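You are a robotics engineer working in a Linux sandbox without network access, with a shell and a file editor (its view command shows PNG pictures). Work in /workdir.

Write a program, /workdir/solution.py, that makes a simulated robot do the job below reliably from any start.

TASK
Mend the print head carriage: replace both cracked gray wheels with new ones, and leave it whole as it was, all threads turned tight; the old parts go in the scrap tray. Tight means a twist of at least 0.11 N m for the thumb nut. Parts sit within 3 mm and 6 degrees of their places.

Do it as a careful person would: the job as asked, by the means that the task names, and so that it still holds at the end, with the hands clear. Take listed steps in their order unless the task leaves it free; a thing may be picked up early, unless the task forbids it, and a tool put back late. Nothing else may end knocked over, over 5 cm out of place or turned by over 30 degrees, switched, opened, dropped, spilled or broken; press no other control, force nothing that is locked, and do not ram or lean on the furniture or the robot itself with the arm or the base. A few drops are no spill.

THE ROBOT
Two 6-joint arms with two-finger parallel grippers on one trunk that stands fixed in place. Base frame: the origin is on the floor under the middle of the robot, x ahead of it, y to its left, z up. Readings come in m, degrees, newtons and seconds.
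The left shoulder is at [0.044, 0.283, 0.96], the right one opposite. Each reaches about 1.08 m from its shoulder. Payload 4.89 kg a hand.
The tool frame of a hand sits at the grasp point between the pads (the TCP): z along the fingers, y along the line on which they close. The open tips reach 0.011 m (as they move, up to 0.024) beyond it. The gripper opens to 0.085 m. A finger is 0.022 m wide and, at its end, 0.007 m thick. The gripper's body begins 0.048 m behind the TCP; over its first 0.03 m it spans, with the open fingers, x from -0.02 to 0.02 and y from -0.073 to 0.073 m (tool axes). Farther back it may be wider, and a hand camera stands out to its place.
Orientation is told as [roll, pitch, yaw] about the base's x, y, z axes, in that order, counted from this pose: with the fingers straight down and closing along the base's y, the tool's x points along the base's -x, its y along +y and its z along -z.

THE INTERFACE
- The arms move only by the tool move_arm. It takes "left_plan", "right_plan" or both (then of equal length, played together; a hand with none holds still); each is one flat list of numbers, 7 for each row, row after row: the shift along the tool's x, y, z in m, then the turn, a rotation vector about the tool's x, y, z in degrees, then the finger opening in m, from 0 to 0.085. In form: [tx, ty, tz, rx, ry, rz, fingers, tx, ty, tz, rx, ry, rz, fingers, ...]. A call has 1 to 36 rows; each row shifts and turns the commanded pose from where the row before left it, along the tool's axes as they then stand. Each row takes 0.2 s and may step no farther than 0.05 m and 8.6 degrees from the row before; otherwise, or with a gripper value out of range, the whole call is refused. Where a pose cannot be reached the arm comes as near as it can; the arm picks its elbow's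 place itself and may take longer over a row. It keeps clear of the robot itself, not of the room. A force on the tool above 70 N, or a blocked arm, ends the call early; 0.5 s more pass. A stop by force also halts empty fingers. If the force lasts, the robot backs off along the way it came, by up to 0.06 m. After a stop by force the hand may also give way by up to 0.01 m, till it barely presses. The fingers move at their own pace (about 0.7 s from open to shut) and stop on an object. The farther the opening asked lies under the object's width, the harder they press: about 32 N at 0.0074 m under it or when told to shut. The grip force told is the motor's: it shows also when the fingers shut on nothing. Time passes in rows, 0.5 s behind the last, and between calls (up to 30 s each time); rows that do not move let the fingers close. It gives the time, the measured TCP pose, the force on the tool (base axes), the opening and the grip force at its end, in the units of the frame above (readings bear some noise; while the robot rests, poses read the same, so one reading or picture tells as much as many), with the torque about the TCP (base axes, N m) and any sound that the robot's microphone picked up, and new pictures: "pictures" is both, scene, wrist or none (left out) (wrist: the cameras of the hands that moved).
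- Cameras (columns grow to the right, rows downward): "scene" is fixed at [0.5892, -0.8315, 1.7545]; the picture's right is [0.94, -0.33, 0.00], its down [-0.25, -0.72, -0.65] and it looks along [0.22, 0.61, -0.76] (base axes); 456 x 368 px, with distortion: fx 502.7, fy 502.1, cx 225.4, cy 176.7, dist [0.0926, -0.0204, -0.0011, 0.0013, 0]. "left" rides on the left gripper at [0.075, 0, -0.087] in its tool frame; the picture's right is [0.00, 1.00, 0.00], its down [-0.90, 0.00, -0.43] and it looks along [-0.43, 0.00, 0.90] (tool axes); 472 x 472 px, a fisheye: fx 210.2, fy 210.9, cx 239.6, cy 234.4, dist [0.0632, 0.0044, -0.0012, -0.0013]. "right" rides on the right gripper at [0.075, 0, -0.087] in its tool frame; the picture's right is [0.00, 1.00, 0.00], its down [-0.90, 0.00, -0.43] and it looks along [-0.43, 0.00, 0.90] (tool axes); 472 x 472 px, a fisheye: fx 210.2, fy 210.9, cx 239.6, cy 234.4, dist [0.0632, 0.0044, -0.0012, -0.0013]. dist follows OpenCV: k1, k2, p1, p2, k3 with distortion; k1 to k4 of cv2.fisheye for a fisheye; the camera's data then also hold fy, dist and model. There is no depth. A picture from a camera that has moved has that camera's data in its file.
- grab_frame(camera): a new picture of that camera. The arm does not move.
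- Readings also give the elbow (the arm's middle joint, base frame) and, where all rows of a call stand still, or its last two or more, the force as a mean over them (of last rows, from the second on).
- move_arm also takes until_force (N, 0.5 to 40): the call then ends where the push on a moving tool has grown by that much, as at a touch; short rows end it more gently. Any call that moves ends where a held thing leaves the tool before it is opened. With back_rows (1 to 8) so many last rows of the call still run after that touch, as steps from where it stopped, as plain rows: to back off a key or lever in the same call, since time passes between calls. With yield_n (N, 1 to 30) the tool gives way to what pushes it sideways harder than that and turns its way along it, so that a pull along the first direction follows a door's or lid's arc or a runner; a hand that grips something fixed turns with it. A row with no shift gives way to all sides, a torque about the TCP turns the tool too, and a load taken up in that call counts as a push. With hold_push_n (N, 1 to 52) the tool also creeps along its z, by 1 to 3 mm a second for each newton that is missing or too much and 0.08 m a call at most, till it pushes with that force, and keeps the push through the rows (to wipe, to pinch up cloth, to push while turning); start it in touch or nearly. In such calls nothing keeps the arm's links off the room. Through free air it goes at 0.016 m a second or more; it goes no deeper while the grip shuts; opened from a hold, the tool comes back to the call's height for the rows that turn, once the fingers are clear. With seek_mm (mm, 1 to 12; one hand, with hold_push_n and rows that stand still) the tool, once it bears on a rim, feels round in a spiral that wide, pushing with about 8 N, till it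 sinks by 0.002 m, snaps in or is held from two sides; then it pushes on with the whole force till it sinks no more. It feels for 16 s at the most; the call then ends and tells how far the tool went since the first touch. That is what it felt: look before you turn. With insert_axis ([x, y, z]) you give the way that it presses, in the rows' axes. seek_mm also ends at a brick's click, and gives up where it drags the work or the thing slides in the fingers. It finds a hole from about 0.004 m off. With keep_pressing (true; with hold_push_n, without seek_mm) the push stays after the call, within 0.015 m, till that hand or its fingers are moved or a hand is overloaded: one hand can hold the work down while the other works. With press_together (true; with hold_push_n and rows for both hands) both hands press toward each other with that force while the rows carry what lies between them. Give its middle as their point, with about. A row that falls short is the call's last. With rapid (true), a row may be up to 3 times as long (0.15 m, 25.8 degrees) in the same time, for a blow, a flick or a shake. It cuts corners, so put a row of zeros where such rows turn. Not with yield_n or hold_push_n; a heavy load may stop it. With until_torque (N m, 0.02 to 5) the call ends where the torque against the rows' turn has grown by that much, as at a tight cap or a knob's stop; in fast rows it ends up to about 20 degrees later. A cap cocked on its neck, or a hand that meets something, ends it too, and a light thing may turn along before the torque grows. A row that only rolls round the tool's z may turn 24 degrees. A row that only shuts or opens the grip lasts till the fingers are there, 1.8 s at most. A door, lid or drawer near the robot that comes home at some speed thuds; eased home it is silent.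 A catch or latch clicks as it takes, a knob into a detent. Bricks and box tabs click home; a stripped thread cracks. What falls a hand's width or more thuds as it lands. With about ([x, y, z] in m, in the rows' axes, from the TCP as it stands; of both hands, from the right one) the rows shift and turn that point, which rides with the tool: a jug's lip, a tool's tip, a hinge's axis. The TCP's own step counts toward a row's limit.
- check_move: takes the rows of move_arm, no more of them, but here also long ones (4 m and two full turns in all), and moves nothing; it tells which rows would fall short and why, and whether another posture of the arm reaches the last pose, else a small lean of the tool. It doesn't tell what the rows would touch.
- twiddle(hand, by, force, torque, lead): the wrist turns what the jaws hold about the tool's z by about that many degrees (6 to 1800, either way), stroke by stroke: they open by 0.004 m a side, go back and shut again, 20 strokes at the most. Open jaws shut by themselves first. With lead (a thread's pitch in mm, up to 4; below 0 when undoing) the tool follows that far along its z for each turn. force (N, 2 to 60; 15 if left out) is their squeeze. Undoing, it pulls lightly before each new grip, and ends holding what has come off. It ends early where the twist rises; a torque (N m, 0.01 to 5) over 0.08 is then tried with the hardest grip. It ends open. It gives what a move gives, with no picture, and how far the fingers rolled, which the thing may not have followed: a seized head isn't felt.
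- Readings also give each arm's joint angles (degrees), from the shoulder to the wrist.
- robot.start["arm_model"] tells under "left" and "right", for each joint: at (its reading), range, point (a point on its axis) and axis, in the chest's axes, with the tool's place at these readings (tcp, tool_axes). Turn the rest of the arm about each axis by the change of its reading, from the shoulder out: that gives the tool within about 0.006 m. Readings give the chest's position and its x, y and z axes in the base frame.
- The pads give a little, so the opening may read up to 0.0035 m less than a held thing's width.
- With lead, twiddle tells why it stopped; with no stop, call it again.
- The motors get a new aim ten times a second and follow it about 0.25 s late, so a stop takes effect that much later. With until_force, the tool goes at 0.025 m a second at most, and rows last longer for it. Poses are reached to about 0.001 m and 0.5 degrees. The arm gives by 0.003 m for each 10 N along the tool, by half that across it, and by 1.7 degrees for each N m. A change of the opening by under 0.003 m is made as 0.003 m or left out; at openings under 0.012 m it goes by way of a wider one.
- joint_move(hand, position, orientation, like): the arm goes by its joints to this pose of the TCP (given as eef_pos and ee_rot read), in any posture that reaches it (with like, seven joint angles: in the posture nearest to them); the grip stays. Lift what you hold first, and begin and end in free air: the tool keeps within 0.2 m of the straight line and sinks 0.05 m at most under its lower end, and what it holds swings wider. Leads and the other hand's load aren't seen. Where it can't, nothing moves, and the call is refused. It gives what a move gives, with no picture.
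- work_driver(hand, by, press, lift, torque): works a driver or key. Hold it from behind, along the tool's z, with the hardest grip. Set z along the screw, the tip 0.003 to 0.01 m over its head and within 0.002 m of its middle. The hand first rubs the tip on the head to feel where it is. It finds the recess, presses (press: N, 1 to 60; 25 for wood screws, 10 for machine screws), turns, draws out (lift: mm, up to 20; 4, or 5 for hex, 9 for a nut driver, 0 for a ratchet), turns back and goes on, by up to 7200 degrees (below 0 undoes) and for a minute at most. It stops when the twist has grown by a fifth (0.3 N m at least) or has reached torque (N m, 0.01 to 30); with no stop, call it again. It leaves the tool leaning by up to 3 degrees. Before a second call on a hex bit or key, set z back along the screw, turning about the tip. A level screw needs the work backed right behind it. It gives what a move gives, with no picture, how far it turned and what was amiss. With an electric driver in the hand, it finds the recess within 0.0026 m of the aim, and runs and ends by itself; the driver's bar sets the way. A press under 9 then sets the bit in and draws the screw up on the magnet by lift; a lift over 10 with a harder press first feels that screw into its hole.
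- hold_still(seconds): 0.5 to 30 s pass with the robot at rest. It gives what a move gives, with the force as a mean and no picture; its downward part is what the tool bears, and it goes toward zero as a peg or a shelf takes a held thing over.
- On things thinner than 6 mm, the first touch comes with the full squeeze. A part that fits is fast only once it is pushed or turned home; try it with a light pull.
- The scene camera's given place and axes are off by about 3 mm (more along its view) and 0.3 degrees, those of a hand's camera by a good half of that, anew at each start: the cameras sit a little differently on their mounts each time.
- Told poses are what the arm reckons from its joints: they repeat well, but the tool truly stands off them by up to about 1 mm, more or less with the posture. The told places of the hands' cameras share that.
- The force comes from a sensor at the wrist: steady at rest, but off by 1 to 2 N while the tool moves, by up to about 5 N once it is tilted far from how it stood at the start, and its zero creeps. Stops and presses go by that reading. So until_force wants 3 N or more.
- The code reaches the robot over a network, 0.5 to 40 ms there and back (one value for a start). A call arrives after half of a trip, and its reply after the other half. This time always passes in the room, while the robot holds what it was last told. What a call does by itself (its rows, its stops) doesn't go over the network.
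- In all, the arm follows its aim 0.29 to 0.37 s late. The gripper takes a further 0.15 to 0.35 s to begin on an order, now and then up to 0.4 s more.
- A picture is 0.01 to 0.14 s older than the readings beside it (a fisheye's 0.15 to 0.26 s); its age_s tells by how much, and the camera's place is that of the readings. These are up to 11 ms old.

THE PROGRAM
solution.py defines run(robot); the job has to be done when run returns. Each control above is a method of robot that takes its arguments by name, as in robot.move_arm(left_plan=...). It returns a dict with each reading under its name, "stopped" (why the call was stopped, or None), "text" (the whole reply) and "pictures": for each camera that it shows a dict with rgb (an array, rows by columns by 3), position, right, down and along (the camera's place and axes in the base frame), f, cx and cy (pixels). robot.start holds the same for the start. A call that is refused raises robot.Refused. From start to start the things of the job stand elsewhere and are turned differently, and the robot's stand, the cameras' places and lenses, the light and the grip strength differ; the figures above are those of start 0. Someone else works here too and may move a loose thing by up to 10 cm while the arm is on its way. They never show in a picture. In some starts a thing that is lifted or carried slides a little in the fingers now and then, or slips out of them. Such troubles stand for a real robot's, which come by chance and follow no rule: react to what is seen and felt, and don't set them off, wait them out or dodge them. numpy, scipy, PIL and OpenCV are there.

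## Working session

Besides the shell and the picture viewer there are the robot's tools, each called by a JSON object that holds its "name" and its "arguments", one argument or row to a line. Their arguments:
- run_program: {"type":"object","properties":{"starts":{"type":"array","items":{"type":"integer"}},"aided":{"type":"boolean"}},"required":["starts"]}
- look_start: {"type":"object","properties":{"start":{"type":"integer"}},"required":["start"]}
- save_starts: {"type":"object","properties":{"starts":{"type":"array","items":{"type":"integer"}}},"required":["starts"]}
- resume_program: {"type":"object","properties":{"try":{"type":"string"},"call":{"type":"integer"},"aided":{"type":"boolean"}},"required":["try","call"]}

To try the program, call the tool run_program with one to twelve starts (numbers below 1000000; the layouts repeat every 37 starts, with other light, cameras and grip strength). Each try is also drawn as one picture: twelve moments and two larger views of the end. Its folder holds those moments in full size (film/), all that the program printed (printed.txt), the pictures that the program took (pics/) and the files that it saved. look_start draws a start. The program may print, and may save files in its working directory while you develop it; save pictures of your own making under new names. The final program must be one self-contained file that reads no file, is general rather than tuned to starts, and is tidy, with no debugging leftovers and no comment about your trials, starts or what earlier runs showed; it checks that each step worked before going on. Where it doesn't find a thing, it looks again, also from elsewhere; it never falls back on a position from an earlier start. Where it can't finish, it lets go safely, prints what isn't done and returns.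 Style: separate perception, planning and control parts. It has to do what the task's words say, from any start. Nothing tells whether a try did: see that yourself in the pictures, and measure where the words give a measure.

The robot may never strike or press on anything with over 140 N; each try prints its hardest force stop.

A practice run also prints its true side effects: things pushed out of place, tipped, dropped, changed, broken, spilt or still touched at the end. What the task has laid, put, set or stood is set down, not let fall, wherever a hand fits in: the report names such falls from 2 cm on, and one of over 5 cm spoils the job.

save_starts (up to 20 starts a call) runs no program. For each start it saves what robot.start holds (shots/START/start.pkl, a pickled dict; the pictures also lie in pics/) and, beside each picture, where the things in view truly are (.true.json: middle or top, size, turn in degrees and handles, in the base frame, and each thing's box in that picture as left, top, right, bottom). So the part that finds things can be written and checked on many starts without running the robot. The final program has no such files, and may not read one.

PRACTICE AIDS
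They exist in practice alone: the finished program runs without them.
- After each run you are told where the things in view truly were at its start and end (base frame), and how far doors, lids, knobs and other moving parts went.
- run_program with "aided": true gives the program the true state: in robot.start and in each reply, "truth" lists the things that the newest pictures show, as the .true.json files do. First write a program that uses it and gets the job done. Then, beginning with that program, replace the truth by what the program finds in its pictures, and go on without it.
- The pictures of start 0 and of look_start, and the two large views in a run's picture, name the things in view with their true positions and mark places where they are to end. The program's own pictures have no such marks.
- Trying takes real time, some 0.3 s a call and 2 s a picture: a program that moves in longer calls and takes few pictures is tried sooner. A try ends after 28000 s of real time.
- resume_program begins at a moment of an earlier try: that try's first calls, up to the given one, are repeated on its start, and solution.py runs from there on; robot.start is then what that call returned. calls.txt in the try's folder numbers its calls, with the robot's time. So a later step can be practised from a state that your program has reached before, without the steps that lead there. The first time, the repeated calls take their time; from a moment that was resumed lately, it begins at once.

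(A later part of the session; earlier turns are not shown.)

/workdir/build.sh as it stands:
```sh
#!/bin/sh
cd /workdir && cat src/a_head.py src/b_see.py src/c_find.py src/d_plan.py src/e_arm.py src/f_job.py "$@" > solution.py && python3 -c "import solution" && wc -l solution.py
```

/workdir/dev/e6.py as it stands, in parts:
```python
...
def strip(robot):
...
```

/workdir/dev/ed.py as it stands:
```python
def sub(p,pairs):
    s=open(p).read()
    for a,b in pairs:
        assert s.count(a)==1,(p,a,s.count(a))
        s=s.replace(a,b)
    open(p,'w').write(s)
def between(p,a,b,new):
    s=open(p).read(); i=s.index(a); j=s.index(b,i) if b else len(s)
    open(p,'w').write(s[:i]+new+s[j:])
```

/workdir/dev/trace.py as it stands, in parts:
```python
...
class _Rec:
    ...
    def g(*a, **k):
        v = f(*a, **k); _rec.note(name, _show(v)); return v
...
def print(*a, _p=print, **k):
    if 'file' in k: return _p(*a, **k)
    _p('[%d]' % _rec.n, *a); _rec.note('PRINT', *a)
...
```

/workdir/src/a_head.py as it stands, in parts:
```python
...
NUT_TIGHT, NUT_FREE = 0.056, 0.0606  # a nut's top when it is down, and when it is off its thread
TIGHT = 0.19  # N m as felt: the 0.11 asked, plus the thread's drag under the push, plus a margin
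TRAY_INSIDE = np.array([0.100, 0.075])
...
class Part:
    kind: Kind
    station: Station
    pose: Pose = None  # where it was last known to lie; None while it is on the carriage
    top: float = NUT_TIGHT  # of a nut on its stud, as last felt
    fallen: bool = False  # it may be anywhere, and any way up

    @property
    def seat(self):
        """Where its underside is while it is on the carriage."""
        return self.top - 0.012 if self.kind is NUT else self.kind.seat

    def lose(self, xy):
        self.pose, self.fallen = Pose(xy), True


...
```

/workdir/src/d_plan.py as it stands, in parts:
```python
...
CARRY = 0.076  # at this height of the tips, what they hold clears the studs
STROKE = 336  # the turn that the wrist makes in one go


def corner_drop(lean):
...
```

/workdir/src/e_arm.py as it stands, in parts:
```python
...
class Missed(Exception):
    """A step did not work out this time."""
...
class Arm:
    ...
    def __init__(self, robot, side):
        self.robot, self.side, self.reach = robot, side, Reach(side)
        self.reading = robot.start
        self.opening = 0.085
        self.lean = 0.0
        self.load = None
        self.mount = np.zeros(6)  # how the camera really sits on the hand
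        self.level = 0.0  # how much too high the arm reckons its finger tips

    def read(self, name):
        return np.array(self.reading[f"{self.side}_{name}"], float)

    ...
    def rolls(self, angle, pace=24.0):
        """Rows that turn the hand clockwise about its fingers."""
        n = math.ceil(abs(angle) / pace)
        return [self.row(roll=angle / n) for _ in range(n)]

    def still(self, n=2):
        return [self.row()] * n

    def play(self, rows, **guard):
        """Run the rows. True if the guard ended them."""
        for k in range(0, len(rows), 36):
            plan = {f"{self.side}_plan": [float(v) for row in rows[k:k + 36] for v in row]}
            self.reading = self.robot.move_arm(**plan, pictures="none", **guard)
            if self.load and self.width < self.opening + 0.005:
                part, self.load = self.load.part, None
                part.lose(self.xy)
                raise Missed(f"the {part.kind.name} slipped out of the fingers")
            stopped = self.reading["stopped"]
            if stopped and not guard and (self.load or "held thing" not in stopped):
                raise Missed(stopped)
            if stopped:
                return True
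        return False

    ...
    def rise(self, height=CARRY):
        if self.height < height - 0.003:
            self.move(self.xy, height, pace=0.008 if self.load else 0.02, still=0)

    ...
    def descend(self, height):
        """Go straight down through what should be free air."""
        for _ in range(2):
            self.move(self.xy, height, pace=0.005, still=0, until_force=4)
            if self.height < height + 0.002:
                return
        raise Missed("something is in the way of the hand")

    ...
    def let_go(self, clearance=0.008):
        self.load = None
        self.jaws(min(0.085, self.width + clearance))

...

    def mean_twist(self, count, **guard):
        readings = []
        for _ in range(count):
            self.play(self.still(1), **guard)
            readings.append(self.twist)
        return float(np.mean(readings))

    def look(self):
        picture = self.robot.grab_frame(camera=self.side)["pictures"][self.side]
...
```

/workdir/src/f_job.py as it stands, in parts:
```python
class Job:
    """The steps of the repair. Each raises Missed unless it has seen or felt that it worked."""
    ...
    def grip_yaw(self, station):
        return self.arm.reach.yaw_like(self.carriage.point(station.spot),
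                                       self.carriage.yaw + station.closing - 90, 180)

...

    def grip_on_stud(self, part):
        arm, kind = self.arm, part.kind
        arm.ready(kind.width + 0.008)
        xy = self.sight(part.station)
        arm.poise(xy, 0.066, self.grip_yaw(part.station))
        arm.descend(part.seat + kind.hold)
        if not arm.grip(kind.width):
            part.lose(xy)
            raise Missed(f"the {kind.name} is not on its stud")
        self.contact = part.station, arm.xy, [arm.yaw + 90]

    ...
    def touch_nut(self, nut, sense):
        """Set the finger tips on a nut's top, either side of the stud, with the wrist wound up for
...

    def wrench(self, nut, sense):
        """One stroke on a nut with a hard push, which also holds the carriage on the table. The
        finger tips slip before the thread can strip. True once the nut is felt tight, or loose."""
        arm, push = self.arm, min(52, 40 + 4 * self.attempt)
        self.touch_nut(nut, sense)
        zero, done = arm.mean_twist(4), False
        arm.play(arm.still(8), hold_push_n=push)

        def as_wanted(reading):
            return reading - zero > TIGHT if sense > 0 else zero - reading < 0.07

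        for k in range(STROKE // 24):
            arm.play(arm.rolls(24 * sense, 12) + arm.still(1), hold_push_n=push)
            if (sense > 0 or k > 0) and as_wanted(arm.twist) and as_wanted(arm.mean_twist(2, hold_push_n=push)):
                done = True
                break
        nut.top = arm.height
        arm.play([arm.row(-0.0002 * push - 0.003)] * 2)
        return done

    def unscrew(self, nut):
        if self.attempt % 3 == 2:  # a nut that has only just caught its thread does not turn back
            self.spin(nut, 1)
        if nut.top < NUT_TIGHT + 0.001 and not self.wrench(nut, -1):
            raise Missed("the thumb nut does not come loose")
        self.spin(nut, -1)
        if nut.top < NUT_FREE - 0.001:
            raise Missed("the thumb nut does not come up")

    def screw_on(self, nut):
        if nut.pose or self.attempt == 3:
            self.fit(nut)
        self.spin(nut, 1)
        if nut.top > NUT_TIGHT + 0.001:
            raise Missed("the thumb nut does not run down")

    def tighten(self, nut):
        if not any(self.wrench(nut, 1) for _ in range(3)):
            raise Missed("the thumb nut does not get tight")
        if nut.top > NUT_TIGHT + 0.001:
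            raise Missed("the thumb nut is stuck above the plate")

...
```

{"name": "run_program", "arguments": {
  "starts": [1,37,12]
}}

```text
start 1: the program ran to its end; ended at 609 s after 556 calls; force stops 0; side effects: none; picture: runs/022_start1/film.png
truly, at the start (base frame, m): print head carriage middle [0.775, 0.24, 0.769], turned -67.0 degrees; brass spacer middle [0.782, 0.273, 0.754], turned -67.0 degrees; roller wheel middle [0.64, 0.278, 0.745], turned -27.0 degrees; aluminum spacer middle [0.782, 0.273, 0.775], turned -67.0 degrees; brass spacer middle [0.804, 0.222, 0.754], turned -67.0 degrees; roller wheel middle [0.824, 0.379, 0.745], turned 76.0 degrees; brass spacer middle [0.756, 0.232, 0.754], turned -67.0 degrees; roller wheel middle [0.756, 0.232, 0.764], turned -67.0 degrees; aluminum spacer middle [0.756, 0.232, 0.775], turned -67.0 degrees; front plate middle [0.775, 0.24, 0.79], turned -67.0 degrees; thumb nut middle [0.782, 0.273, 0.79], turned -67.0 degrees; thumb nut middle [0.804, 0.222, 0.79], turned -67.0 degrees; thumb nut middle [0.756, 0.232, 0.79], turned -67.0 degrees; cracked gray wheel middle [0.782, 0.273, 0.764], turned -67.0 degrees; cracked gray wheel middle [0.804, 0.222, 0.764], turned -67.0 degrees; scrap tray inside top [0.79, -0.04, 0.744], turned -90.0 degrees
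truly, at the end (base frame, m): print head carriage middle [0.808, 0.245, 0.769], turned -70.0 degrees; brass spacer middle [0.817, 0.278, 0.754], turned -70.0 degrees; roller wheel middle [0.64, 0.278, 0.745], turned -27.0 degrees; aluminum spacer middle [0.817, 0.278, 0.775], turned -73.0 degrees; brass spacer middle [0.836, 0.226, 0.754], turned -71.0 degrees; roller wheel middle [0.824, 0.379, 0.745], turned 76.0 degrees; brass spacer middle [0.788, 0.238, 0.754], turned -69.0 degrees; roller wheel middle [0.788, 0.238, 0.764], turned -69.0 degrees; aluminum spacer middle [0.788, 0.238, 0.775], turned -69.0 degrees; front plate middle [0.808, 0.245, 0.79], turned -70.0 degrees; thumb nut middle [0.817, 0.278, 0.791], turned -18.0 degrees; thumb nut middle [0.836, 0.226, 0.791], turned -40.0 degrees; thumb nut middle [0.788, 0.238, 0.791], turned -32.0 degrees; cracked gray wheel middle [0.817, 0.278, 0.764], turned -70.0 degrees; cracked gray wheel middle [0.836, 0.226, 0.764], turned -71.0 degrees; scrap tray inside top [0.79, -0.04, 0.744], turned -90.0 degrees
 15:0.14 17:0.09 21:0.10 24:0.16 27:0.14 30:0.18 | rest 0.135 F-1,-2,20 dz-6.1 dxy1.4 carriage turn -0.6 shift 1.7
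[141] B nut 0 sense -1 push 20 w25.1 g29 T-0.01 F20 dz-0.3 T-0.03 | 3:0.15 6:0.08 9:0.14 12:0.18 15:0.15 18:0.11 21:0.09 24:0.06 27:0.05 30:0.03 | rest 0.018 F2,-0,20 dz-5.5 dxy1.7 carriage turn 2.4 shift 2.6
[164] A [True]
[201] B nut 0 sense -1 push 20 w25.7 g29 T0.00 F19 dz-0.7 T-0.09 | 3:0.16 6:0.15 9:0.16 12:0.14 15:0.11 18:0.12 21:0.08 24:0.05 27:0.05 30:0.02 | rest 0.007 F1,-1,19 dz-4.8 dxy1.9 carriage turn 1.9 shift 1.7
[238] B nut 1 sense -1 push 12 w25.1 g29 T-0.00 F12 dz-0.1 T-0.01 | 3:0.18 6:0.17 9:0.16 12:0.14 15:0.15 18:0.13 21:0.10 24:0.09 27:0.04 30:0.04 33:0.00 | rest 0.009 F-1,0,12 dz-0.9 dxy0.7 carriage turn 2.3 shift 3.8
[272] B nut 1 sense 1 push 12 w25.1 g29 T-0.00 F13 dz-0.1 T-0.00 | 3:0.05 6:0.08 9:0.08 12:0.11 15:0.14 18:0.16 21:0.15 24:0.18 | rest 0.111 F2,0,13 dz-0.4 dxy1.4 carriage turn -2.4 shift 1.7
[302] B nut 1 sense -1 push 12 w25.7 g29 T-0.01 F13 dz-0.1 T-0.00 | 3:0.13 5:0.18 8:0.16 11:0.14 14:0.13 18:0.11 21:0.08 24:0.06 27:0.05 30:0.02 | rest 0.026 F-2,1,12 dz-0.6 dxy1.0 carriage turn -0.1 shift 2.3
[340] A [False]
[379] B nut 1 sense -1 push 12 w25.1 g29 T0.01 F12 dz-0.1 T-0.00 | 3:0.21 6:0.21 9:0.22 12:0.21 15:0.20 18:0.15 21:0.13 24:0.11 27:0.09 30:0.06 33:0.05 36:0.05 39:0.07 42:0.05 45:0.07 48:0.06 51:0.05 54:0.08 | rest 0.076 F-2,1,12 dz-0.9 dxy1.2 carriage turn 2.1 shift 4.3
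[417] B nut 2 sense -1 push 28 w26.1 g29 T-0.02 F24 dz-6.8 T0.05 | 3:0.14 6:0.13 9:0.19 11:0.36 15:0.40 17:0.40 20:0.38 24:0.36 26:0.35 30:0.34 32:0.31 36:0.24 39:0.24 42:0.24 45:0.21 48:0.18 50:0.25 54:0.38 | rest 0.270 F-2,3,28 dz-6.9 dxy2.8 carriage turn 3.5 shift 1.2
[444] B nut 2 sense 1 push 28 w25.1 g29 T-0.01 F24 dz-6.3 T-0.01 | 3:0.06 6:0.09 9:0.10 12:0.12 15:0.12 17:0.15 21:0.20 | rest 0.143 F-2,-0,27 dz-6.6 dxy2.8 carriage turn -0.2 shift 2.3
[485] B nut 2 sense -1 push 28 w25.1 g29 T0.00 F23 dz-6.7 T0.04 | 3:0.15 5:0.15 9:0.17 12:0.21 15:0.21 18:0.21 21:0.21 24:0.20 26:0.23 30:0.23 32:0.24 35:0.24 39:0.24 42:0.21 44:0.24 48:0.21 51:0.21 54:0.21 | rest 0.165 F-2,3,28 dz-6.8 dxy3.5 carriage turn 1.7 shift 2.5
[509] A [True]
[554] B nut 2 sense -1 push 28 w26.1 g29 T-0.01 F22 dz-6.6 T0.05 | 2:0.13 5:0.17 8:0.19 11:0.27 14:0.38 17:0.38 20:0.35 23:0.37 26:0.30 29:0.27 32:0.27 35:0.26 38:0.25 41:0.23 44:0.22 48:0.21 50:0.36 53:0.33 | rest 0.246 F-0,2,27 dz-7.0 dxy2.7 carriage turn 4.6 shift 1.9
[556] The carriage is mended.

start 37: the program ran to its end; ended at 640 s after 544 calls; force stops 0; side effects: none; picture: runs/022_start37/film.png
truly, at the start (base frame, m): print head carriage middle [0.835, -0.085, 0.769], turned -93.0 degrees; roller wheel middle [0.754, 0.113, 0.745], turned -133.0 degrees; roller wheel middle [0.866, 0.218, 0.745], turned 111.0 degrees; roller wheel middle [0.815, -0.084, 0.764], turned -93.0 degrees; front plate middle [0.835, -0.085, 0.79], turned -93.0 degrees; thumb nut middle [0.857, -0.058, 0.79], turned -93.0 degrees; thumb nut middle [0.854, -0.114, 0.79], turned -93.0 degrees; thumb nut middle [0.815, -0.084, 0.79], turned -93.0 degrees; cracked gray wheel middle [0.854, -0.114, 0.764], turned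 -93.0 degrees; scrap tray inside top [0.84, -0.24, 0.744], turned -90.0 degrees; scrap tray middle [0.84, -0.24, 0.751], turned -90.0 degrees
truly, at the end (base frame, m): print head carriage middle [0.853, -0.075, 0.769], turned -78.0 degrees; roller wheel middle [0.754, 0.113, 0.745], turned -133.0 degrees; aluminum spacer middle [0.867, -0.044, 0.775], turned -80.0 degrees; roller wheel middle [0.866, 0.218, 0.745], turned 111.0 degrees; aluminum spacer middle [0.879, -0.099, 0.775], turned -78.0 degrees; brass spacer middle [0.833, -0.079, 0.754], turned -78.0 degrees; roller wheel middle [0.833, -0.079, 0.764], turned -78.0 degrees; aluminum spacer middle [0.833, -0.079, 0.775], turned -78.0 degrees; front plate middle [0.853, -0.075, 0.79], turned -78.0 degrees; thumb nut middle [0.867, -0.044, 0.791], turned -51.0 degrees; thumb nut middle [0.879, -0.099, 0.791], turned -47.0 degrees; thumb nut middle [0.833, -0.08, 0.791], turned -38.0 degrees; cracked gray wheel middle [0.867, -0.044, 0.764], turned -78.0 degrees; cracked gray wheel middle [0.879, -0.098, 0.764], turned -79.0 degrees; scrap tray inside top [0.84, -0.24, 0.744], turned -90.0 degrees
 g30 T0.00 F19 dz-0.6 T0.03 | 3:0.03 6:0.05 9:0.08 12:0.10 15:0.12 18:0.13 21:0.15 23:0.18 | rest 0.129 F-0,-0,20 dz-3.4 dxy1.1 carriage turn -0.4 shift 1.4
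[132] B nut 0 sense -1 push 20 w25.2 g30 T0.00 F19 dz-0.3 T0.07 | 3:0.02 6:0.19 9:0.16 12:0.16 15:0.14 18:0.11 21:0.09 24:0.06 27:0.04 30:0.04 33:0.04 36:0.03 | rest 0.043 F-0,0,18 dz-6.0 dxy1.0 carriage turn 0.7 shift 0.8
[154] A [True]
[191] B nut 0 sense -1 push 20 w25.5 g31 T-0.01 F20 dz-0.3 T-0.08 | 3:0.20 6:0.21 8:0.17 11:0.18 15:0.15 18:0.10 21:0.09 24:0.08 27:0.04 30:0.03 | rest 0.026 F0,0,20 dz-4.2 dxy0.9 carriage turn 0.9 shift 0.5
[229] B nut 1 sense -1 push 12 w25.2 g31 T-0.00 F11 dz-0.1 T-0.00 | 3:0.18 6:0.17 9:0.18 12:0.18 15:0.16 18:0.14 21:0.13 24:0.11 27:0.09 30:0.07 33:0.04 36:0.03 | rest 0.016 F0,0,12 dz-0.5 dxy0.6 carriage turn 5.7 shift 3.8
[263] B nut 1 sense 1 push 12 w25.5 g31 T0.02 F12 dz-0.1 T0.02 | 3:0.05 6:0.06 9:0.08 12:0.10 15:0.12 18:0.14 21:0.16 24:0.18 | rest 0.103 F0,-0,12 dz-0.4 dxy1.1 carriage turn -1.8 shift 0.9
[299] B nut 1 sense -1 push 12 w25.5 g31 T-0.00 F11 dz-0.1 T0.01 | 3:0.11 6:0.17 9:0.17 12:0.12 15:0.10 18:0.10 21:0.09 24:0.07 27:0.04 30:0.02 | rest 0.016 F-2,-1,12 dz-0.9 dxy0.8 carriage turn 2.5 shift 2.2
[324] A [True]
[359] B nut 1 sense -1 push 12 w25.2 g31 T0.02 F11 dz0.0 T0.00 | 3:0.19 6:0.19 9:0.18 12:0.20 15:0.18 18:0.17 20:0.14 24:0.10 27:0.08 30:0.06 33:0.03 | rest 0.021 F1,-0,12 dz-0.1 dxy1.0 carriage turn 5.0 shift 3.9
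[403] B nut 2 sense -1 push 28 w25.8 g31 T0.00 F22 dz-6.8 T0.04 | 3:0.18 6:0.19 9:0.19 11:0.34 14:0.37 17:0.35 20:0.38 24:0.36 26:0.32 29:0.30 32:0.29 36:0.25 39:0.26 41:0.24 45:0.23 48:0.22 51:0.20 54:0.20 | rest 0.131 F-1,0,28 dz-6.9 dxy3.0 carriage turn 2.2 shift 1.0
[436] B nut 2 sense 1 push 28 w25.2 g31 T0.01 F21 dz-6.6 T-0.03 | 3:0.06 6:0.06 9:0.08 12:0.09 15:0.12 18:0.14 20:0.19 | rest 0.161 F-1,-0,29 dz-7.0 dxy1.9 carriage turn -0.7 shift 1.5
[480] B nut 2 sense -1 push 28 w25.5 g32 T0.01 F22 dz-6.2 T0.04 | 3:0.15 6:0.05 9:0.11 12:0.09 15:0.09 18:0.08 21:0.10 24:0.13 27:0.12 29:0.13 33:0.12 36:0.17 39:0.12 42:0.14 45:0.10 48:0.15 51:0.15 54:0.14 | rest 0.100 F-1,-1,27 dz-6.7 dxy2.7 carriage turn 0.7 shift 2.3
[503] A [True]
[542] B nut 2 sense -1 push 28 w25.8 g31 T0.01 F21 dz-7.3 T0.05 | 3:0.18 5:0.17 9:0.14 11:0.33 14:0.39 17:0.37 20:0.36 23:0.35 26:0.32 29:0.31 32:0.29 36:0.28 38:0.25 42:0.20 44:0.20 48:0.18 50:0.19 54:0.20 | rest 0.130 F-1,0,28 dz-7.5 dxy3.3 carriage turn 1.7 shift 1.3
[544] The carriage is mended.

start 12: the program ran to its end; ended at 648 s after 545 calls; force stops 0; side effects: none; picture: runs/022_start12/film.png
truly, at the start (base frame, m): print head carriage middle [0.78, 0.466, 0.769], turned -75.0 degrees; roller wheel middle [0.664, 0.189, 0.745], turned -133.0 degrees; roller wheel middle [0.643, -0.007, 0.745], turned -97.0 degrees; roller wheel middle [0.76, 0.461, 0.764], turned -75.0 degrees; front plate middle [0.779, 0.466, 0.79], turned -75.0 degrees; thumb nut middle [0.792, 0.498, 0.79], turned -75.0 degrees; thumb nut middle [0.806, 0.444, 0.79], turned -75.0 degrees; thumb nut middle [0.76, 0.461, 0.79], turned -75.0 degrees; cracked gray wheel middle [0.792, 0.498, 0.764], turned -75.0 degrees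; cracked gray wheel middle [0.806, 0.444, 0.764], turned -75.0 degrees; scrap tray inside top [0.833, 0.106, 0.744], turned 127.0 degrees
truly, at the end (base frame, m): print head carriage middle [0.789, 0.463, 0.769], turned -62.0 degrees; roller wheel middle [0.664, 0.189, 0.745], turned -133.0 degrees; roller wheel middle [0.643, -0.007, 0.745], turned -97.0 degrees; roller wheel middle [0.771, 0.454, 0.764], turned -62.0 degrees; front plate middle [0.789, 0.463, 0.79], turned -62.0 degrees; thumb nut middle [0.793, 0.497, 0.791], turned -35.0 degrees; thumb nut middle [0.82, 0.448, 0.791], turned -22.0 degrees; thumb nut middle [0.771, 0.453, 0.791], turned -23.0 degrees; cracked gray wheel middle [0.793, 0.497, 0.764], turned -61.0 degrees; cracked gray wheel middle [0.82, 0.448, 0.764], turned -61.0 degrees; scrap tray inside top [0.833, 0.106, 0.744], turned 127.0 degrees
0 F19 dz-0.2 T0.03 | 2:0.04 6:0.05 9:0.07 12:0.10 15:0.13 18:0.07 20:0.14 23:0.17 26:0.17 30:0.19 | rest 0.113 F0,0,20 dz-1.3 dxy1.6 carriage turn -1.7 shift 1.1
[143] B nut 0 sense -1 push 20 w25.2 g36 T0.01 F20 dz-0.2 T0.01 | 2:0.20 6:0.17 8:0.15 12:0.15 15:0.14 18:0.10 21:0.07 24:0.07 27:0.05 30:0.02 | rest 0.018 F1,0,20 dz-1.1 dxy1.8 carriage turn 0.9 shift 0.3
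[167] A [True]
[201] B nut 0 sense -1 push 20 w25.5 g36 T0.00 F21 dz-0.3 T-0.07 | 2:0.18 6:0.19 9:0.18 12:0.16 15:0.14 18:0.11 21:0.10 24:0.08 27:0.06 30:0.05 33:0.05 36:0.04 39:0.03 | rest 0.030 F1,0,20 dz-1.2 dxy2.1 carriage turn 0.6 shift 0.4
[238] B nut 1 sense -1 push 12 w25.2 g36 T0.00 F12 dz-0.1 T-0.02 | 3:0.19 6:0.19 9:0.17 12:0.19 15:0.15 18:0.13 21:0.11 24:0.08 27:0.07 30:0.06 33:0.03 | rest 0.013 F2,0,13 dz-0.4 dxy1.8 carriage turn 2.5 shift 2.2
[266] B nut 1 sense 1 push 12 w25.5 g36 T0.01 F12 dz-0.1 T0.02 | 3:0.04 6:0.06 9:0.10 12:0.10 15:0.12 18:0.16 21:0.17 24:0.18 | rest 0.112 F1,-1,11 dz-0.2 dxy0.4 carriage turn -0.5 shift 1.0
[303] B nut 1 sense -1 push 12 w25.5 g36 T0.02 F12 dz-0.1 T0.02 | 3:0.08 6:0.17 9:0.18 12:0.16 15:0.12 18:0.11 21:0.09 24:0.07 27:0.05 30:0.05 33:0.03 | rest 0.014 F0,1,13 dz-0.9 dxy1.5 carriage turn 1.8 shift 1.3
[326] A [True]
[357] B nut 1 sense -1 push 12 w25.2 g36 T0.00 F12 dz-0.1 T-0.02 | 3:0.18 6:0.19 8:0.19 12:0.16 15:0.15 18:0.13 21:0.09 24:0.09 27:0.06 30:0.03 | rest 0.014 F0,1,12 dz-0.1 dxy1.4 carriage turn 3.2 shift 2.1
[395] B nut 2 sense -1 push 28 w26.1 g36 T0.01 F22 dz-4.7 T0.02 | 3:0.16 6:0.16 9:0.14 11:0.30 15:0.36 17:0.34 20:0.33 23:0.35 27:0.32 30:0.28 33:0.27 35:0.27 39:0.21 42:0.18 45:0.19 48:0.21 51:0.19 54:0.18 | rest 0.119 F-2,-0,28 dz-7.3 dxy3.2 carriage turn 3.1 shift 1.4
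[428] B nut 2 sense 1 push 28 w25.2 g35 T0.00 F22 dz-4.2 T-0.02 | 3:0.04 6:0.07 9:0.10 12:0.11 15:0.14 17:0.15 20:0.19 | rest 0.153 F-3,2,27 dz-6.7 dxy1.9 carriage turn 0.1 shift 2.1
[472] B nut 2 sense -1 push 28 w25.5 g36 T-0.01 F21 dz-5.6 T0.10 | 3:0.14 6:0.15 9:0.12 12:0.08 15:0.10 18:0.10 21:0.10 24:0.12 27:0.11 30:0.14 33:0.14 36:0.14 38:0.14 42:0.14 44:0.12 47:0.12 51:0.14 54:0.14 | rest 0.095 F-1,-0,27 dz-6.5 dxy2.8 carriage turn 2.0 shift 1.5
[498] A [True]
[543] B nut 2 sense -1 push 28 w26.1 g36 T0.00 F21 dz-5.9 T0.04 | 3:0.21 5:0.21 9:0.15 11:0.33 14:0.36 17:0.35 20:0.37 23:0.34 26:0.33 30:0.30 32:0.29 35:0.27 39:0.25 41:0.23 45:0.21 48:0.22 51:0.20 54:0.20 | rest 0.143 F-1,2,27 dz-6.6 dxy3.6 carriage turn 3.4 shift 1.7
[545] The carriage is mended.
```

```bash
cd /workdir; awk '$1>=303 && $1<=379' runs/022_start1/trace.txt | grep -v "^ *#" | cut -d' ' -f1,5- | sed 's/exp\.//; s/g\.wrench\.//' | cut -c1-150
```

```text
303 touch_nut.sight.travel.move xy 0.7975 0.2773 z75.7 rot -0.2 0.2 101.4 j7 102 F 0.1 0.4 0.2 T -0.05 0.03 -0.02 w10.6 g0  
305 touch_nut.poise.move xy 0.7989 0.2785 z70.6 rot 0.0 -0.1 167.5 j7 168 F 0.5 0.8 0.0 T -0.10 0.09 -0.01 w10.6 g0  
306 touch_nut.poise.move xy 0.7980 0.2780 z67.4 rot 0.0 -0.1 167.4 j7 168 F 0.9 0.7 0.4 T -0.09 0.14 0.01 w10.6 g0  
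307 touch_nut.poise.move xy 0.7985 0.2773 z65.5 rot 0.0 -0.1 167.4 j7 168 F -0.4 0.5 0.7 T -0.06 -0.08 0.01 w10.6 g0  
308 touch_nut.poise.move xy 0.7988 0.2786 z70.2 rot 0.0 -0.1 167.4 j7 168 F 0.4 0.4 -0.2 T -0.03 0.06 0.02 w10.6 g0  
309 touch_nut.poise.move xy 0.7979 0.2779 z67.8 rot 0.3 0.3 166.9 j7 167 F 0.1 0.3 0.5 T -0.03 0.02 -0.02 w10.6 g0  
310 touch_nut.poise.move xy 0.7992 0.2776 z64.9 rot 0.0 -0.1 167.4 j7 168 F 0.0 0.3 0.2 T -0.04 0.01 0.00 w10.6 g0  
311 touch_nut.poise.move xy 0.7978 0.2778 z69.8 rot 0.0 -0.1 167.4 j7 168 F 0.1 0.5 0.3 T -0.05 0.00 -0.02 w10.6 g0  
312 touch_nut.poise.move xy 0.7992 0.2777 z67.8 rot 0.0 -0.1 167.4 j7 168 F 0.0 0.0 -0.7 T 0.01 0.01 0.01 w10.6 g0  
313 touch_nut.poise.move xy 0.7979 0.2778 z65.1 rot -0.4 0.2 167.4 j7 168 F 0.5 1.0 0.6 T -0.13 0.10 0.01 w10.6 g0  
314 touch_nut.touch.move xy 0.7980 0.2778 z55.9 rot 0.0 -0.1 167.4 j7 168 F 0.6 1.3 0.8 T -0.18 0.09 0.02 w10.6 g0 stopped in row 7 (left hand): TOUCH
315 mean_twist xy 0.7980 0.2778 z56.0 rot 0.0 -0.1 167.4 j7 168 F 0.5 1.4 0.5 T -0.18 0.10 0.01 w10.6 g0  
316 mean_twist xy 0.7980 0.2778 z56.0 rot 0.0 -0.1 167.4 j7 168 F 0.5 1.3 0.4 T -0.18 0.09 0.02 w10.6 g0  
317 mean_twist xy 0.7980 0.2778 z56.0 rot 0.0 -0.1 167.4 j7 168 F 0.5 1.3 0.3 T -0.19 0.09 0.02 w10.6 g0  
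318 mean_twist xy 0.7980 0.2778 z56.0 rot 0.0 -0.1 167.4 j7 168 F 0.5 1.4 0.3 T -0.19 0.09 0.02 w10.6 g0  
319 g.wrench xy 0.7988 0.2779 z55.7 rot 0.0 0.1 167.3 j7 168 F -7.8 2.7 31.8 T -0.19 0.47 -0.02 w10.6 g0  
320 g.wrench xy 0.7988 0.2769 z55.7 rot -0.1 0.2 143.7 j7 144 F -7.7 0.9 39.3 T -0.17 0.42 -0.03 w7.9 g9  
321 g.wrench xy 0.8002 0.2758 z55.5 rot -0.4 0.5 119.7 j7 120 F -2.4 -3.8 40.5 T -0.06 0.59 0.34 w13.9 g2  
322 mean_twist xy 0.7997 0.2757 z55.6 rot 0.0 0.3 119.7 j7 120 F -5.1 -4.0 40.0 T -0.10 0.42 0.05 w7.3 g11  
323 mean_twist xy 0.7998 0.2758 z55.6 rot 0.0 0.3 119.6 j7 120 F -4.8 -3.7 39.7 T -0.13 0.40 0.03 w7.3 g11  
324 g.wrench xy 0.8003 0.2762 z55.9 rot -0.2 0.3 112.0 j7 113 F 0.9 2.1 4.7 T -0.02 0.18 -0.03 w9.9 g0 stopped in row 3 (left hand): the held thing le
325 g.wrench xy 0.8022 0.2749 z55.6 rot -0.8 0.2 88.3 j7 89 F -1.8 -1.5 35.2 T 0.09 0.53 -0.01 w9.9 g1  
326 g.wrench xy 0.8014 0.2736 z55.7 rot -0.6 0.2 64.6 j7 65 F -7.0 -3.9 39.4 T 0.02 0.47 0.27 w9.9 g1  
327 mean_twist xy 0.8015 0.2738 z55.7 rot -0.6 0.0 64.5 j7 65 F -6.6 -3.5 39.8 T 0.00 0.46 0.17 w9.9 g2  
328 mean_twist xy 0.8017 0.2739 z55.7 rot -0.6 0.0 64.4 j7 65 F -5.7 -3.3 39.5 T 0.03 0.50 0.14 w9.9 g1  
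329 g.wrench xy 0.8019 0.2755 z55.5 rot -0.8 -0.8 40.2 j7 41 F -5.7 0.5 39.5 T 0.07 0.27 0.16 w10.9 g2  
330 g.wrench xy 0.8013 0.2770 z55.1 rot -0.1 -0.7 16.5 j7 17 F -8.6 3.5 39.9 T 0.12 0.34 0.19 w15.2 g4  
331 g.wrench xy 0.8036 0.2778 z55.9 rot 0.1 -1.0 7.0 j7 8 F -0.2 2.3 4.9 T -0.15 0.06 -0.01 w9.6 g0 stopped in row 3 (left hand): the held thing left 
332 g.wrench xy 0.8053 0.2770 z55.7 rot 0.7 -1.5 -16.7 j7 -16 F -5.0 1.0 36.4 T -0.13 0.20 0.16 w9.9 g0  
333 g.wrench xy 0.8078 0.2765 z55.7 rot 1.0 -1.5 -40.8 j7 -40 F 0.9 -0.8 38.0 T -0.21 0.18 0.22 w10.6 g2  
334 mean_twist xy 0.8078 0.2765 z55.6 rot 1.1 -1.5 -40.9 j7 -40 F -0.2 -0.6 40.0 T -0.22 0.14 0.18 w10.6 g1  
335 mean_twist xy 0.8078 0.2766 z55.6 rot 1.1 -1.5 -40.9 j7 -40 F -0.1 -0.4 40.0 T -0.23 0.15 0.15 w10.6 g1  
336 g.wrench xy 0.8087 0.2751 z55.5 rot 1.7 -1.1 -65.0 j7 -64 F 4.3 -5.1 39.3 T -0.14 0.16 0.13 w10.9 g17  
337 g.wrench xy 0.8098 0.2758 z56.5 rot 1.7 -0.9 -72.1 j7 -71 F 1.9 0.8 4.4 T 0.01 0.15 0.00 w9.9 g0 stopped in row 3 (left hand): the held thing left
338 g.wrench xy 0.8111 0.2746 z56.3 rot 2.4 -0.2 -95.8 j7 -95 F -3.1 -2.1 34.2 T 0.00 0.40 0.16 w9.6 g1  
339 g.wrench xy 0.8110 0.2744 z55.0 rot 2.8 1.0 -119.9 j7 -119 F -7.9 -0.8 40.6 T -0.13 0.11 0.10 w14.5 g9  
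340 g.wrench xy 0.8112 0.2749 z56.4 rot 2.6 0.9 -119.6 j7 -119 F 0.5 -0.2 3.5 T -0.15 0.06 0.02 w9.9 g0 stopped in row 2 (left hand): the held thing l
341 twistB.ready.rise.move xy 0.8110 0.2748 z75.5 rot -0.1 -0.1 -119.6 j7 -119 F 0.5 0.7 0.3 T -0.08 0.06 0.01 w9.9 g0  
342 twistB.sight.travel.move xy 0.7982 0.2779 z76.0 rot -0.1 -0.2 101.2 j7 102 F 0.3 0.5 0.1 T -0.08 0.03 0.00 w33.3 g0  
344 twistB.poise.move xy 0.8131 0.2811 z72.7 rot -0.2 0.1 55.9 j7 56 F 0.5 1.0 0.2 T -0.15 0.07 -0.01 w33.3 g0  
345 twistB.poise.move xy 0.8123 0.2803 z68.5 rot -0.2 0.1 56.0 j7 56 F 1.1 0.6 0.0 T -0.09 0.15 0.01 w33.3 g0  
346 twistB.poise.move xy 0.8129 0.2809 z66.8 rot 0.3 0.0 56.0 j7 56 F 0.7 0.8 -0.1 T -0.11 0.07 -0.01 w33.3 g0  
347 twistB.descend.move xy 0.8128 0.2809 z48.3 rot 0.3 0.0 56.0 j7 56 F 0.4 0.4 0.5 T -0.05 0.07 0.04 w33.3 g0  
348 twistB.mean_twist xy 0.8128 0.2809 z48.4 rot 0.3 0.0 56.0 j7 56 F 0.4 0.5 0.5 T -0.07 0.07 0.05 w33.3 g0  
349 twistB.mean_twist xy 0.8128 0.2809 z48.4 rot 0.3 0.0 56.0 j7 56 F 0.4 0.5 0.5 T -0.07 0.03 0.03 w33.3 g0  
350 twistB.mean_twist xy 0.8128 0.2809 z48.4 rot 0.3 0.0 56.0 j7 56 F 0.4 0.5 0.5 T -0.05 0.04 0.05 w33.3 g0  
351 twistB.mean_twist xy 0.8128 0.2809 z48.4 rot 0.3 0.0 56.0 j7 56 F 0.4 0.4 0.5 T -0.04 0.05 0.04 w33.3 g0  
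352 twistB.jaws xy 0.8130 0.2808 z48.5 rot -0.2 0.1 56.0 j7 56 F 1.0 0.6 0.7 T -0.09 0.08 0.05 w25.1 g29  
353 twistB xy 0.8132 0.2808 z48.4 rot -0.2 0.1 56.0 j7 56 F -1.6 1.1 10.7 T -0.10 0.17 0.04 w25.1 g29  
354 twistB xy 0.8142 0.2807 z48.4 rot -0.3 0.1 58.9 j7 59 F -0.2 0.8 10.8 T -0.09 0.20 -0.17 w25.1 g29  
355 twistB xy 0.8141 0.2809 z48.4 rot -0.3 -0.3 61.9 j7 62 F 1.3 0.8 10.4 T -0.16 0.02 -0.17 w25.1 g29  
356 twistB xy 0.8140 0.2808 z48.3 rot -0.5 -0.1 65.0 j7 65 F 1.1 0.9 12.9 T -0.02 0.12 -0.18 w25.1 g29  
357 twistB xy 0.8139 0.2809 z48.3 rot -0.5 -0.1 67.8 j7 68 F 1.7 0.9 12.4 T -0.01 0.18 -0.17 w25.1 g29  
358 twistB xy 0.8138 0.2809 z48.3 rot -0.5 -0.1 70.7 j7 71 F 1.4 1.0 12.4 T -0.04 0.14 -0.16 w25.1 g29  
359 twistB xy 0.8138 0.2808 z48.3 rot -0.4 0.0 73.9 j7 74 F -0.6 2.0 10.8 T 0.02 0.06 -0.11 w25.1 g28  
360 twistB xy 0.8138 0.2808 z48.3 rot -0.4 0.0 76.7 j7 77 F -2.5 0.6 12.4 T -0.02 0.15 -0.09 w25.1 g29  
361 twistB xy 0.8138 0.2808 z48.2 rot -0.4 0.1 79.8 j7 80 F -1.1 0.0 11.0 T -0.15 -0.02 -0.07 w25.1 g29  
362 twistB xy 0.8138 0.2809 z48.2 rot -0.4 -0.2 82.8 j7 83 F -3.1 0.4 12.1 T 0.04 0.07 -0.05 w25.1 g30  
363 twistB xy 0.8138 0.2808 z48.1 rot -0.5 -0.1 85.8 j7 86 F -2.5 1.3 13.4 T -0.13 0.22 -0.02 w25.1 g29  
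364 twistB xy 0.8139 0.2808 z48.1 rot -0.6 0.0 88.9 j7 89 F -2.3 1.3 13.1 T -0.11 0.19 -0.01 w25.1 g29  
365 twistB xy 0.8138 0.2809 z47.9 rot -0.6 0.0 92.0 j7 92 F -0.5 -0.7 13.2 T -0.07 0.15 -0.01 w25.1 g29  
366 twistB xy 0.8137 0.2808 z47.7 rot -0.5 0.0 95.1 j7 96 F -0.3 1.9 11.6 T -0.02 0.14 -0.03 w25.1 g28  
367 twistB xy 0.8137 0.2807 z47.7 rot -0.5 0.2 98.0 j7 98 F 1.6 0.3 11.3 T -0.03 0.14 -0.01 w25.1 g28  
368 twistB xy 0.8137 0.2808 z47.7 rot -0.5 0.1 101.0 j7 101 F -0.2 -0.5 11.7 T -0.08 0.20 -0.03 w25.1 g29  
369 twistB xy 0.8137 0.2809 z47.6 rot -0.5 0.0 104.1 j7 104 F -0.9 0.0 13.4 T -0.12 0.18 -0.02 w25.1 g29  
370 twistB xy 0.8137 0.2807 z47.6 rot -0.5 0.3 107.0 j7 107 F 1.1 0.5 12.5 T -0.05 0.12 -0.01 w25.1 g29  
371 twistB xy 0.8137 0.2808 z47.6 rot -0.5 0.1 110.1 j7 110 F -1.0 -0.2 13.6 T -0.14 0.16 -0.04 w25.1 g29  
372 twistB.mean_twist xy 0.8138 0.2808 z47.6 rot -0.4 0.0 110.1 j7 111 F -2.2 1.1 11.7 T -0.13 0.18 -0.03 w25.1 g29  
373 twistB.mean_twist xy 0.8139 0.2808 z47.6 rot -0.4 0.0 110.1 j7 111 F -2.2 1.0 12.0 T -0.12 0.15 -0.03 w25.1 g29  
374 twistB.mean_twist xy 0.8140 0.2808 z47.6 rot -0.4 0.0 110.1 j7 111 F -2.0 1.0 11.5 T -0.13 0.13 -0.04 w25.1 g29  
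375 twistB.let_go.jaws xy 0.8139 0.2808 z47.6 rot -0.4 0.0 110.2 j7 111 F 0.7 0.7 0.5 T -0.09 0.08 0.00 w33.7 g0  
376 twistB.rise.move xy 0.8129 0.2810 z69.5 rot 0.1 0.2 110.2 j7 110 F 0.5 1.1 0.0 T -0.14 0.08 -0.01 w33.3 g0  
377 twistB.sight.travel.rise.move xy 0.8130 0.2807 z76.3 rot 0.2 -0.3 110.2 j7 111 F 1.2 0.5 -0.8 T -0.04 0.17 0.00 w33.7 g0  
378 twistB.sight.travel.move xy 0.8128 0.2806 z76.2 rot 0.0 0.3 82.9 j7 83 F -0.1 0.4 -0.3 T -0.01 -0.07 -0.01 w33.7 g0  
```

```bash
cd /workdir; cp -r src dev/src_v3; python - <<'E'
import sys; sys.path.insert(0,'dev')
from ed import *
sub('src/a_head.py',[("TIGHT = 0.19  # N m as felt: the 0.11 asked, plus the thread's drag under the push, plus a margin",
 "TIGHT, LOOSE = 0.15, 0.06  # N m as felt on a nut; tight is the 0.11 asked, plus a margin")])
sub('src/d_plan.py',[("STROKE = 336  # the turn that the wrist makes in one go\n",
 "STROKE = 336  # the turn that the wrist makes in one go\nARC = 48  # the turn that the grip block leaves to fingers on a nut's rim\n")])
sub('src/e_arm.py',[("        self.load = None\n        self.mount","        self.load = None\n        self.twists = []  # the torque against a clockwise turn, after each move\n        self.mount"),
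 ('''    @property
    def twist(self):
        """The torque against a clockwise turn."""
        return float(self.read("wrist_torque")[2])
''','''    def twist(self, count):
        """The sensor is off by another bit after each move, so this is a mean over the last ones."""
        return float(np.mean(self.twists[-count:]))
'''),
 ('''pictures="none", **guard)
''','''pictures="none", **guard)
            self.twists.append(self.read("wrist_torque")[2])
'''),
 ('''    def mean_twist(self, count, **guard):
        readings = []
        for _ in range(count):
            self.play(self.still(1), **guard)
            readings.append(self.twist)
        return float(np.mean(readings))

''','')])
sub('src/f_job.py',[("def grip_on_stud(self, part):","def grip_on_stud(self, part, turn=0.0, higher=0.0):"),
 ('''self.grip_yaw(part.station))
        arm.descend(part.seat + kind.hold)''','''self.grip_yaw(part.station) + turn)
        arm.descend(part.seat + kind.hold + higher)'''),
 ("and not self.wrench(nut, -1):","and not any(self.wrench(nut, -1) for _ in range(2)):"),
 ('''        if not any(self.wrench(nut, 1) for _ in range(3)):
            raise Missed("the thumb nut does not get tight")
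        if nut.top > NUT_TIGHT + 0.001:
''','''        if not any(self.wrench(nut, 1) for _ in range(6)):
            raise Missed("the thumb nut does not get tight")
        if self.touch_nut(nut, 0) > NUT_TIGHT + 0.001:
''')])
between('src/f_job.py','    def wrench(self','    def unscrew(self','''    def wrench(self, nut, sense):
        """One short stroke on a nut's rim, with a push that keeps the carriage from turning on the
        table. True if the nut then feels tight (sense 1), or loose (-1)."""
        arm, push = self.arm, 15 + 2 * (self.attempt % 3)
        self.grip_on_stud(nut, ARC / 2 * sense, 0.003)
        zero, done = arm.twist(6), False
        arm.play(arm.still(6), hold_push_n=push)
        for _ in range(ARC // 4):
            stopped = arm.play(arm.rolls(4 * sense) + arm.still(1), hold_push_n=push)
            if stopped or arm.height < nut.seat + 0.0015:  # the fingers are about to rub on the plate
                break
            felt = sense * (arm.twist(3) - zero)
            done = felt > TIGHT if sense > 0 else felt < LOOSE
            if done and sense > 0:
                break
        self.contact = None
        arm.let_go()
        arm.rise()
        return done

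''')
E
cat dev/ed.py; grep -n "wrench" -A22 src/f_job.py | sed -n 1,30p
cat > dev/x_grip.py <<'E'

def _steps(self):
    yield "survey", self.survey, ()
    yield "measure", self.measure, ()
    yield "reach", self.bring_within_reach, ()
    yield "gauge", self.gauge, ()
    def exp(nut):
        self.unscrew(nut); self.screw_on(nut); self.tighten(nut)
    def check(nut): self.wrench(nut,-1)
    for nut in self.nuts: yield "exp", exp, (nut,)
    for nut in self.nuts: yield "check", check, (nut,)
Job.steps = _steps
E
cat > dev/wb.py <<'E'
import re,glob,sys,numpy as np
for d in sorted(sum([glob.glob('runs/%s_*'%p) for p in sys.argv[1:]],[])):
    try: L=open(d+'/trace.txt').read().split('\n')
    except: continue
    print(d); Ts=[]; cur=None; pend=None
    for l in L:
        m=re.match(r'(\d+) t\d+ r\d+ (\w) (\S*) xy (\S+) (\S+) z(\S+) rot (\S+) (\S+) (\S+) j7 (\S+) F (\S+) (\S+) (\S+) T (\S+) (\S+) (\S+) w(\S+) g(\S+) (.*)',l)
        if m:
            Ts.append(float(m[16]))
            if 'wrench.grip_on_stud.grip' in m[3]:
                xy=np.array([float(m[4]),float(m[5])])*1e3
                cur=dict(z=float(m[6]),zero=np.mean(Ts[-6:]),T=[],g=m[18],call=m[1],kind='tight' if 'tighten' in m[3] else 'loose',r=np.linalg.norm(xy-np.array([60,420 if m[2]=='l' else -420])),st='')
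            elif cur and m[3].endswith('wrench'):
                cur['T'].append((float(m[16])-cur['zero'])*(1 if cur['kind']=='tight' else -1)); cur['dz']=float(m[6])-cur['z']; cur['st']+=m[19].strip()[:40]
        if '# wrench' in l and cur:
            if pend: print(pend)
            pend='  %4s %s r%.0f g%s z%.1f dz%.1f [%s] %s %s'%(cur['call'],cur['kind'],cur['r'],cur['g'],cur['z'],cur['dz'],' '.join('%.0f'%(100*t) for t in cur['T']),l.split()[-1][0],cur['st']); cur=None
        if '# fit_base' in l and pend: print(pend,l.split('moved')[1]); pend=None
    if pend: print(pend)
E
./build.sh dev/trace.py dev/x_grip.py
```

```text
def sub(p,pairs):
    s=open(p).read()
    for a,b in pairs:
        assert s.count(a)==1,(p,a,s.count(a))
        s=s.replace(a,b)
    open(p,'w').write(s)
def between(p,a,b,new):
    s=open(p).read(); i=s.index(a); j=s.index(b,i) if b else len(s)
    open(p,'w').write(s[:i]+new+s[j:])
521:    def wrench(self, nut, sense):
522-        """One short stroke on a nut's rim, with a push that keeps the carriage from turning on the
523-        table. True if the nut then feels tight (sense 1), or loose (-1)."""
524-        arm, push = self.arm, 15 + 2 * (self.attempt % 3)
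525-        self.grip_on_stud(nut, ARC / 2 * sense, 0.003)
526-        zero, done = arm.twist(6), False
527-        arm.play(arm.still(6), hold_push_n=push)
528-        for _ in range(ARC // 4):
529-            stopped = arm.play(arm.rolls(4 * sense) + arm.still(1), hold_push_n=push)
530-            if stopped or arm.height < nut.seat + 0.0015:  # the fingers are about to rub on the plate
531-                break
532-            felt = sense * (arm.twist(3) - zero)
533-            done = felt > TIGHT if sense > 0 else felt < LOOSE
534-            if done and sense > 0:
535-                break
536-        self.contact = None
537-        arm.let_go()
538-        arm.rise()
539-        return done
540-
541-    def unscrew(self, nut):
542-        if self.attempt % 3 == 2:  # a nut that has only just caught its thread does not turn back
543-            self.spin(nut, 1)
544:        if nut.top < NUT_TIGHT + 0.001 and not any(self.wrench(nut, -1) for _ in range(2)):
545-            raise Missed("the thumb nut does not come loose")
546-        self.spin(nut, -1)
547-        if nut.top < NUT_FREE - 0.001:
548-            raise Missed("the thumb nut does not come up")
549-
550-    def screw_on(self, nut):
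1821 solution.py
```

```bash
cd /workdir; python - <<'E'
import sys; sys.path.insert(0,'dev')
from ed import *
sub('src/f_job.py',[('''        if self.touch_nut(nut, 0) > NUT_TIGHT + 0.001:
            raise Missed("the thumb nut is stuck above the plate")
''','')])
sub('src/a_head.py',[("return self.top - 0.012 if","return max(self.top, NUT_TIGHT) - 0.012 if")])
E
./build.sh dev/trace.py dev/x_grip.py
```

```text
1819 solution.py
```

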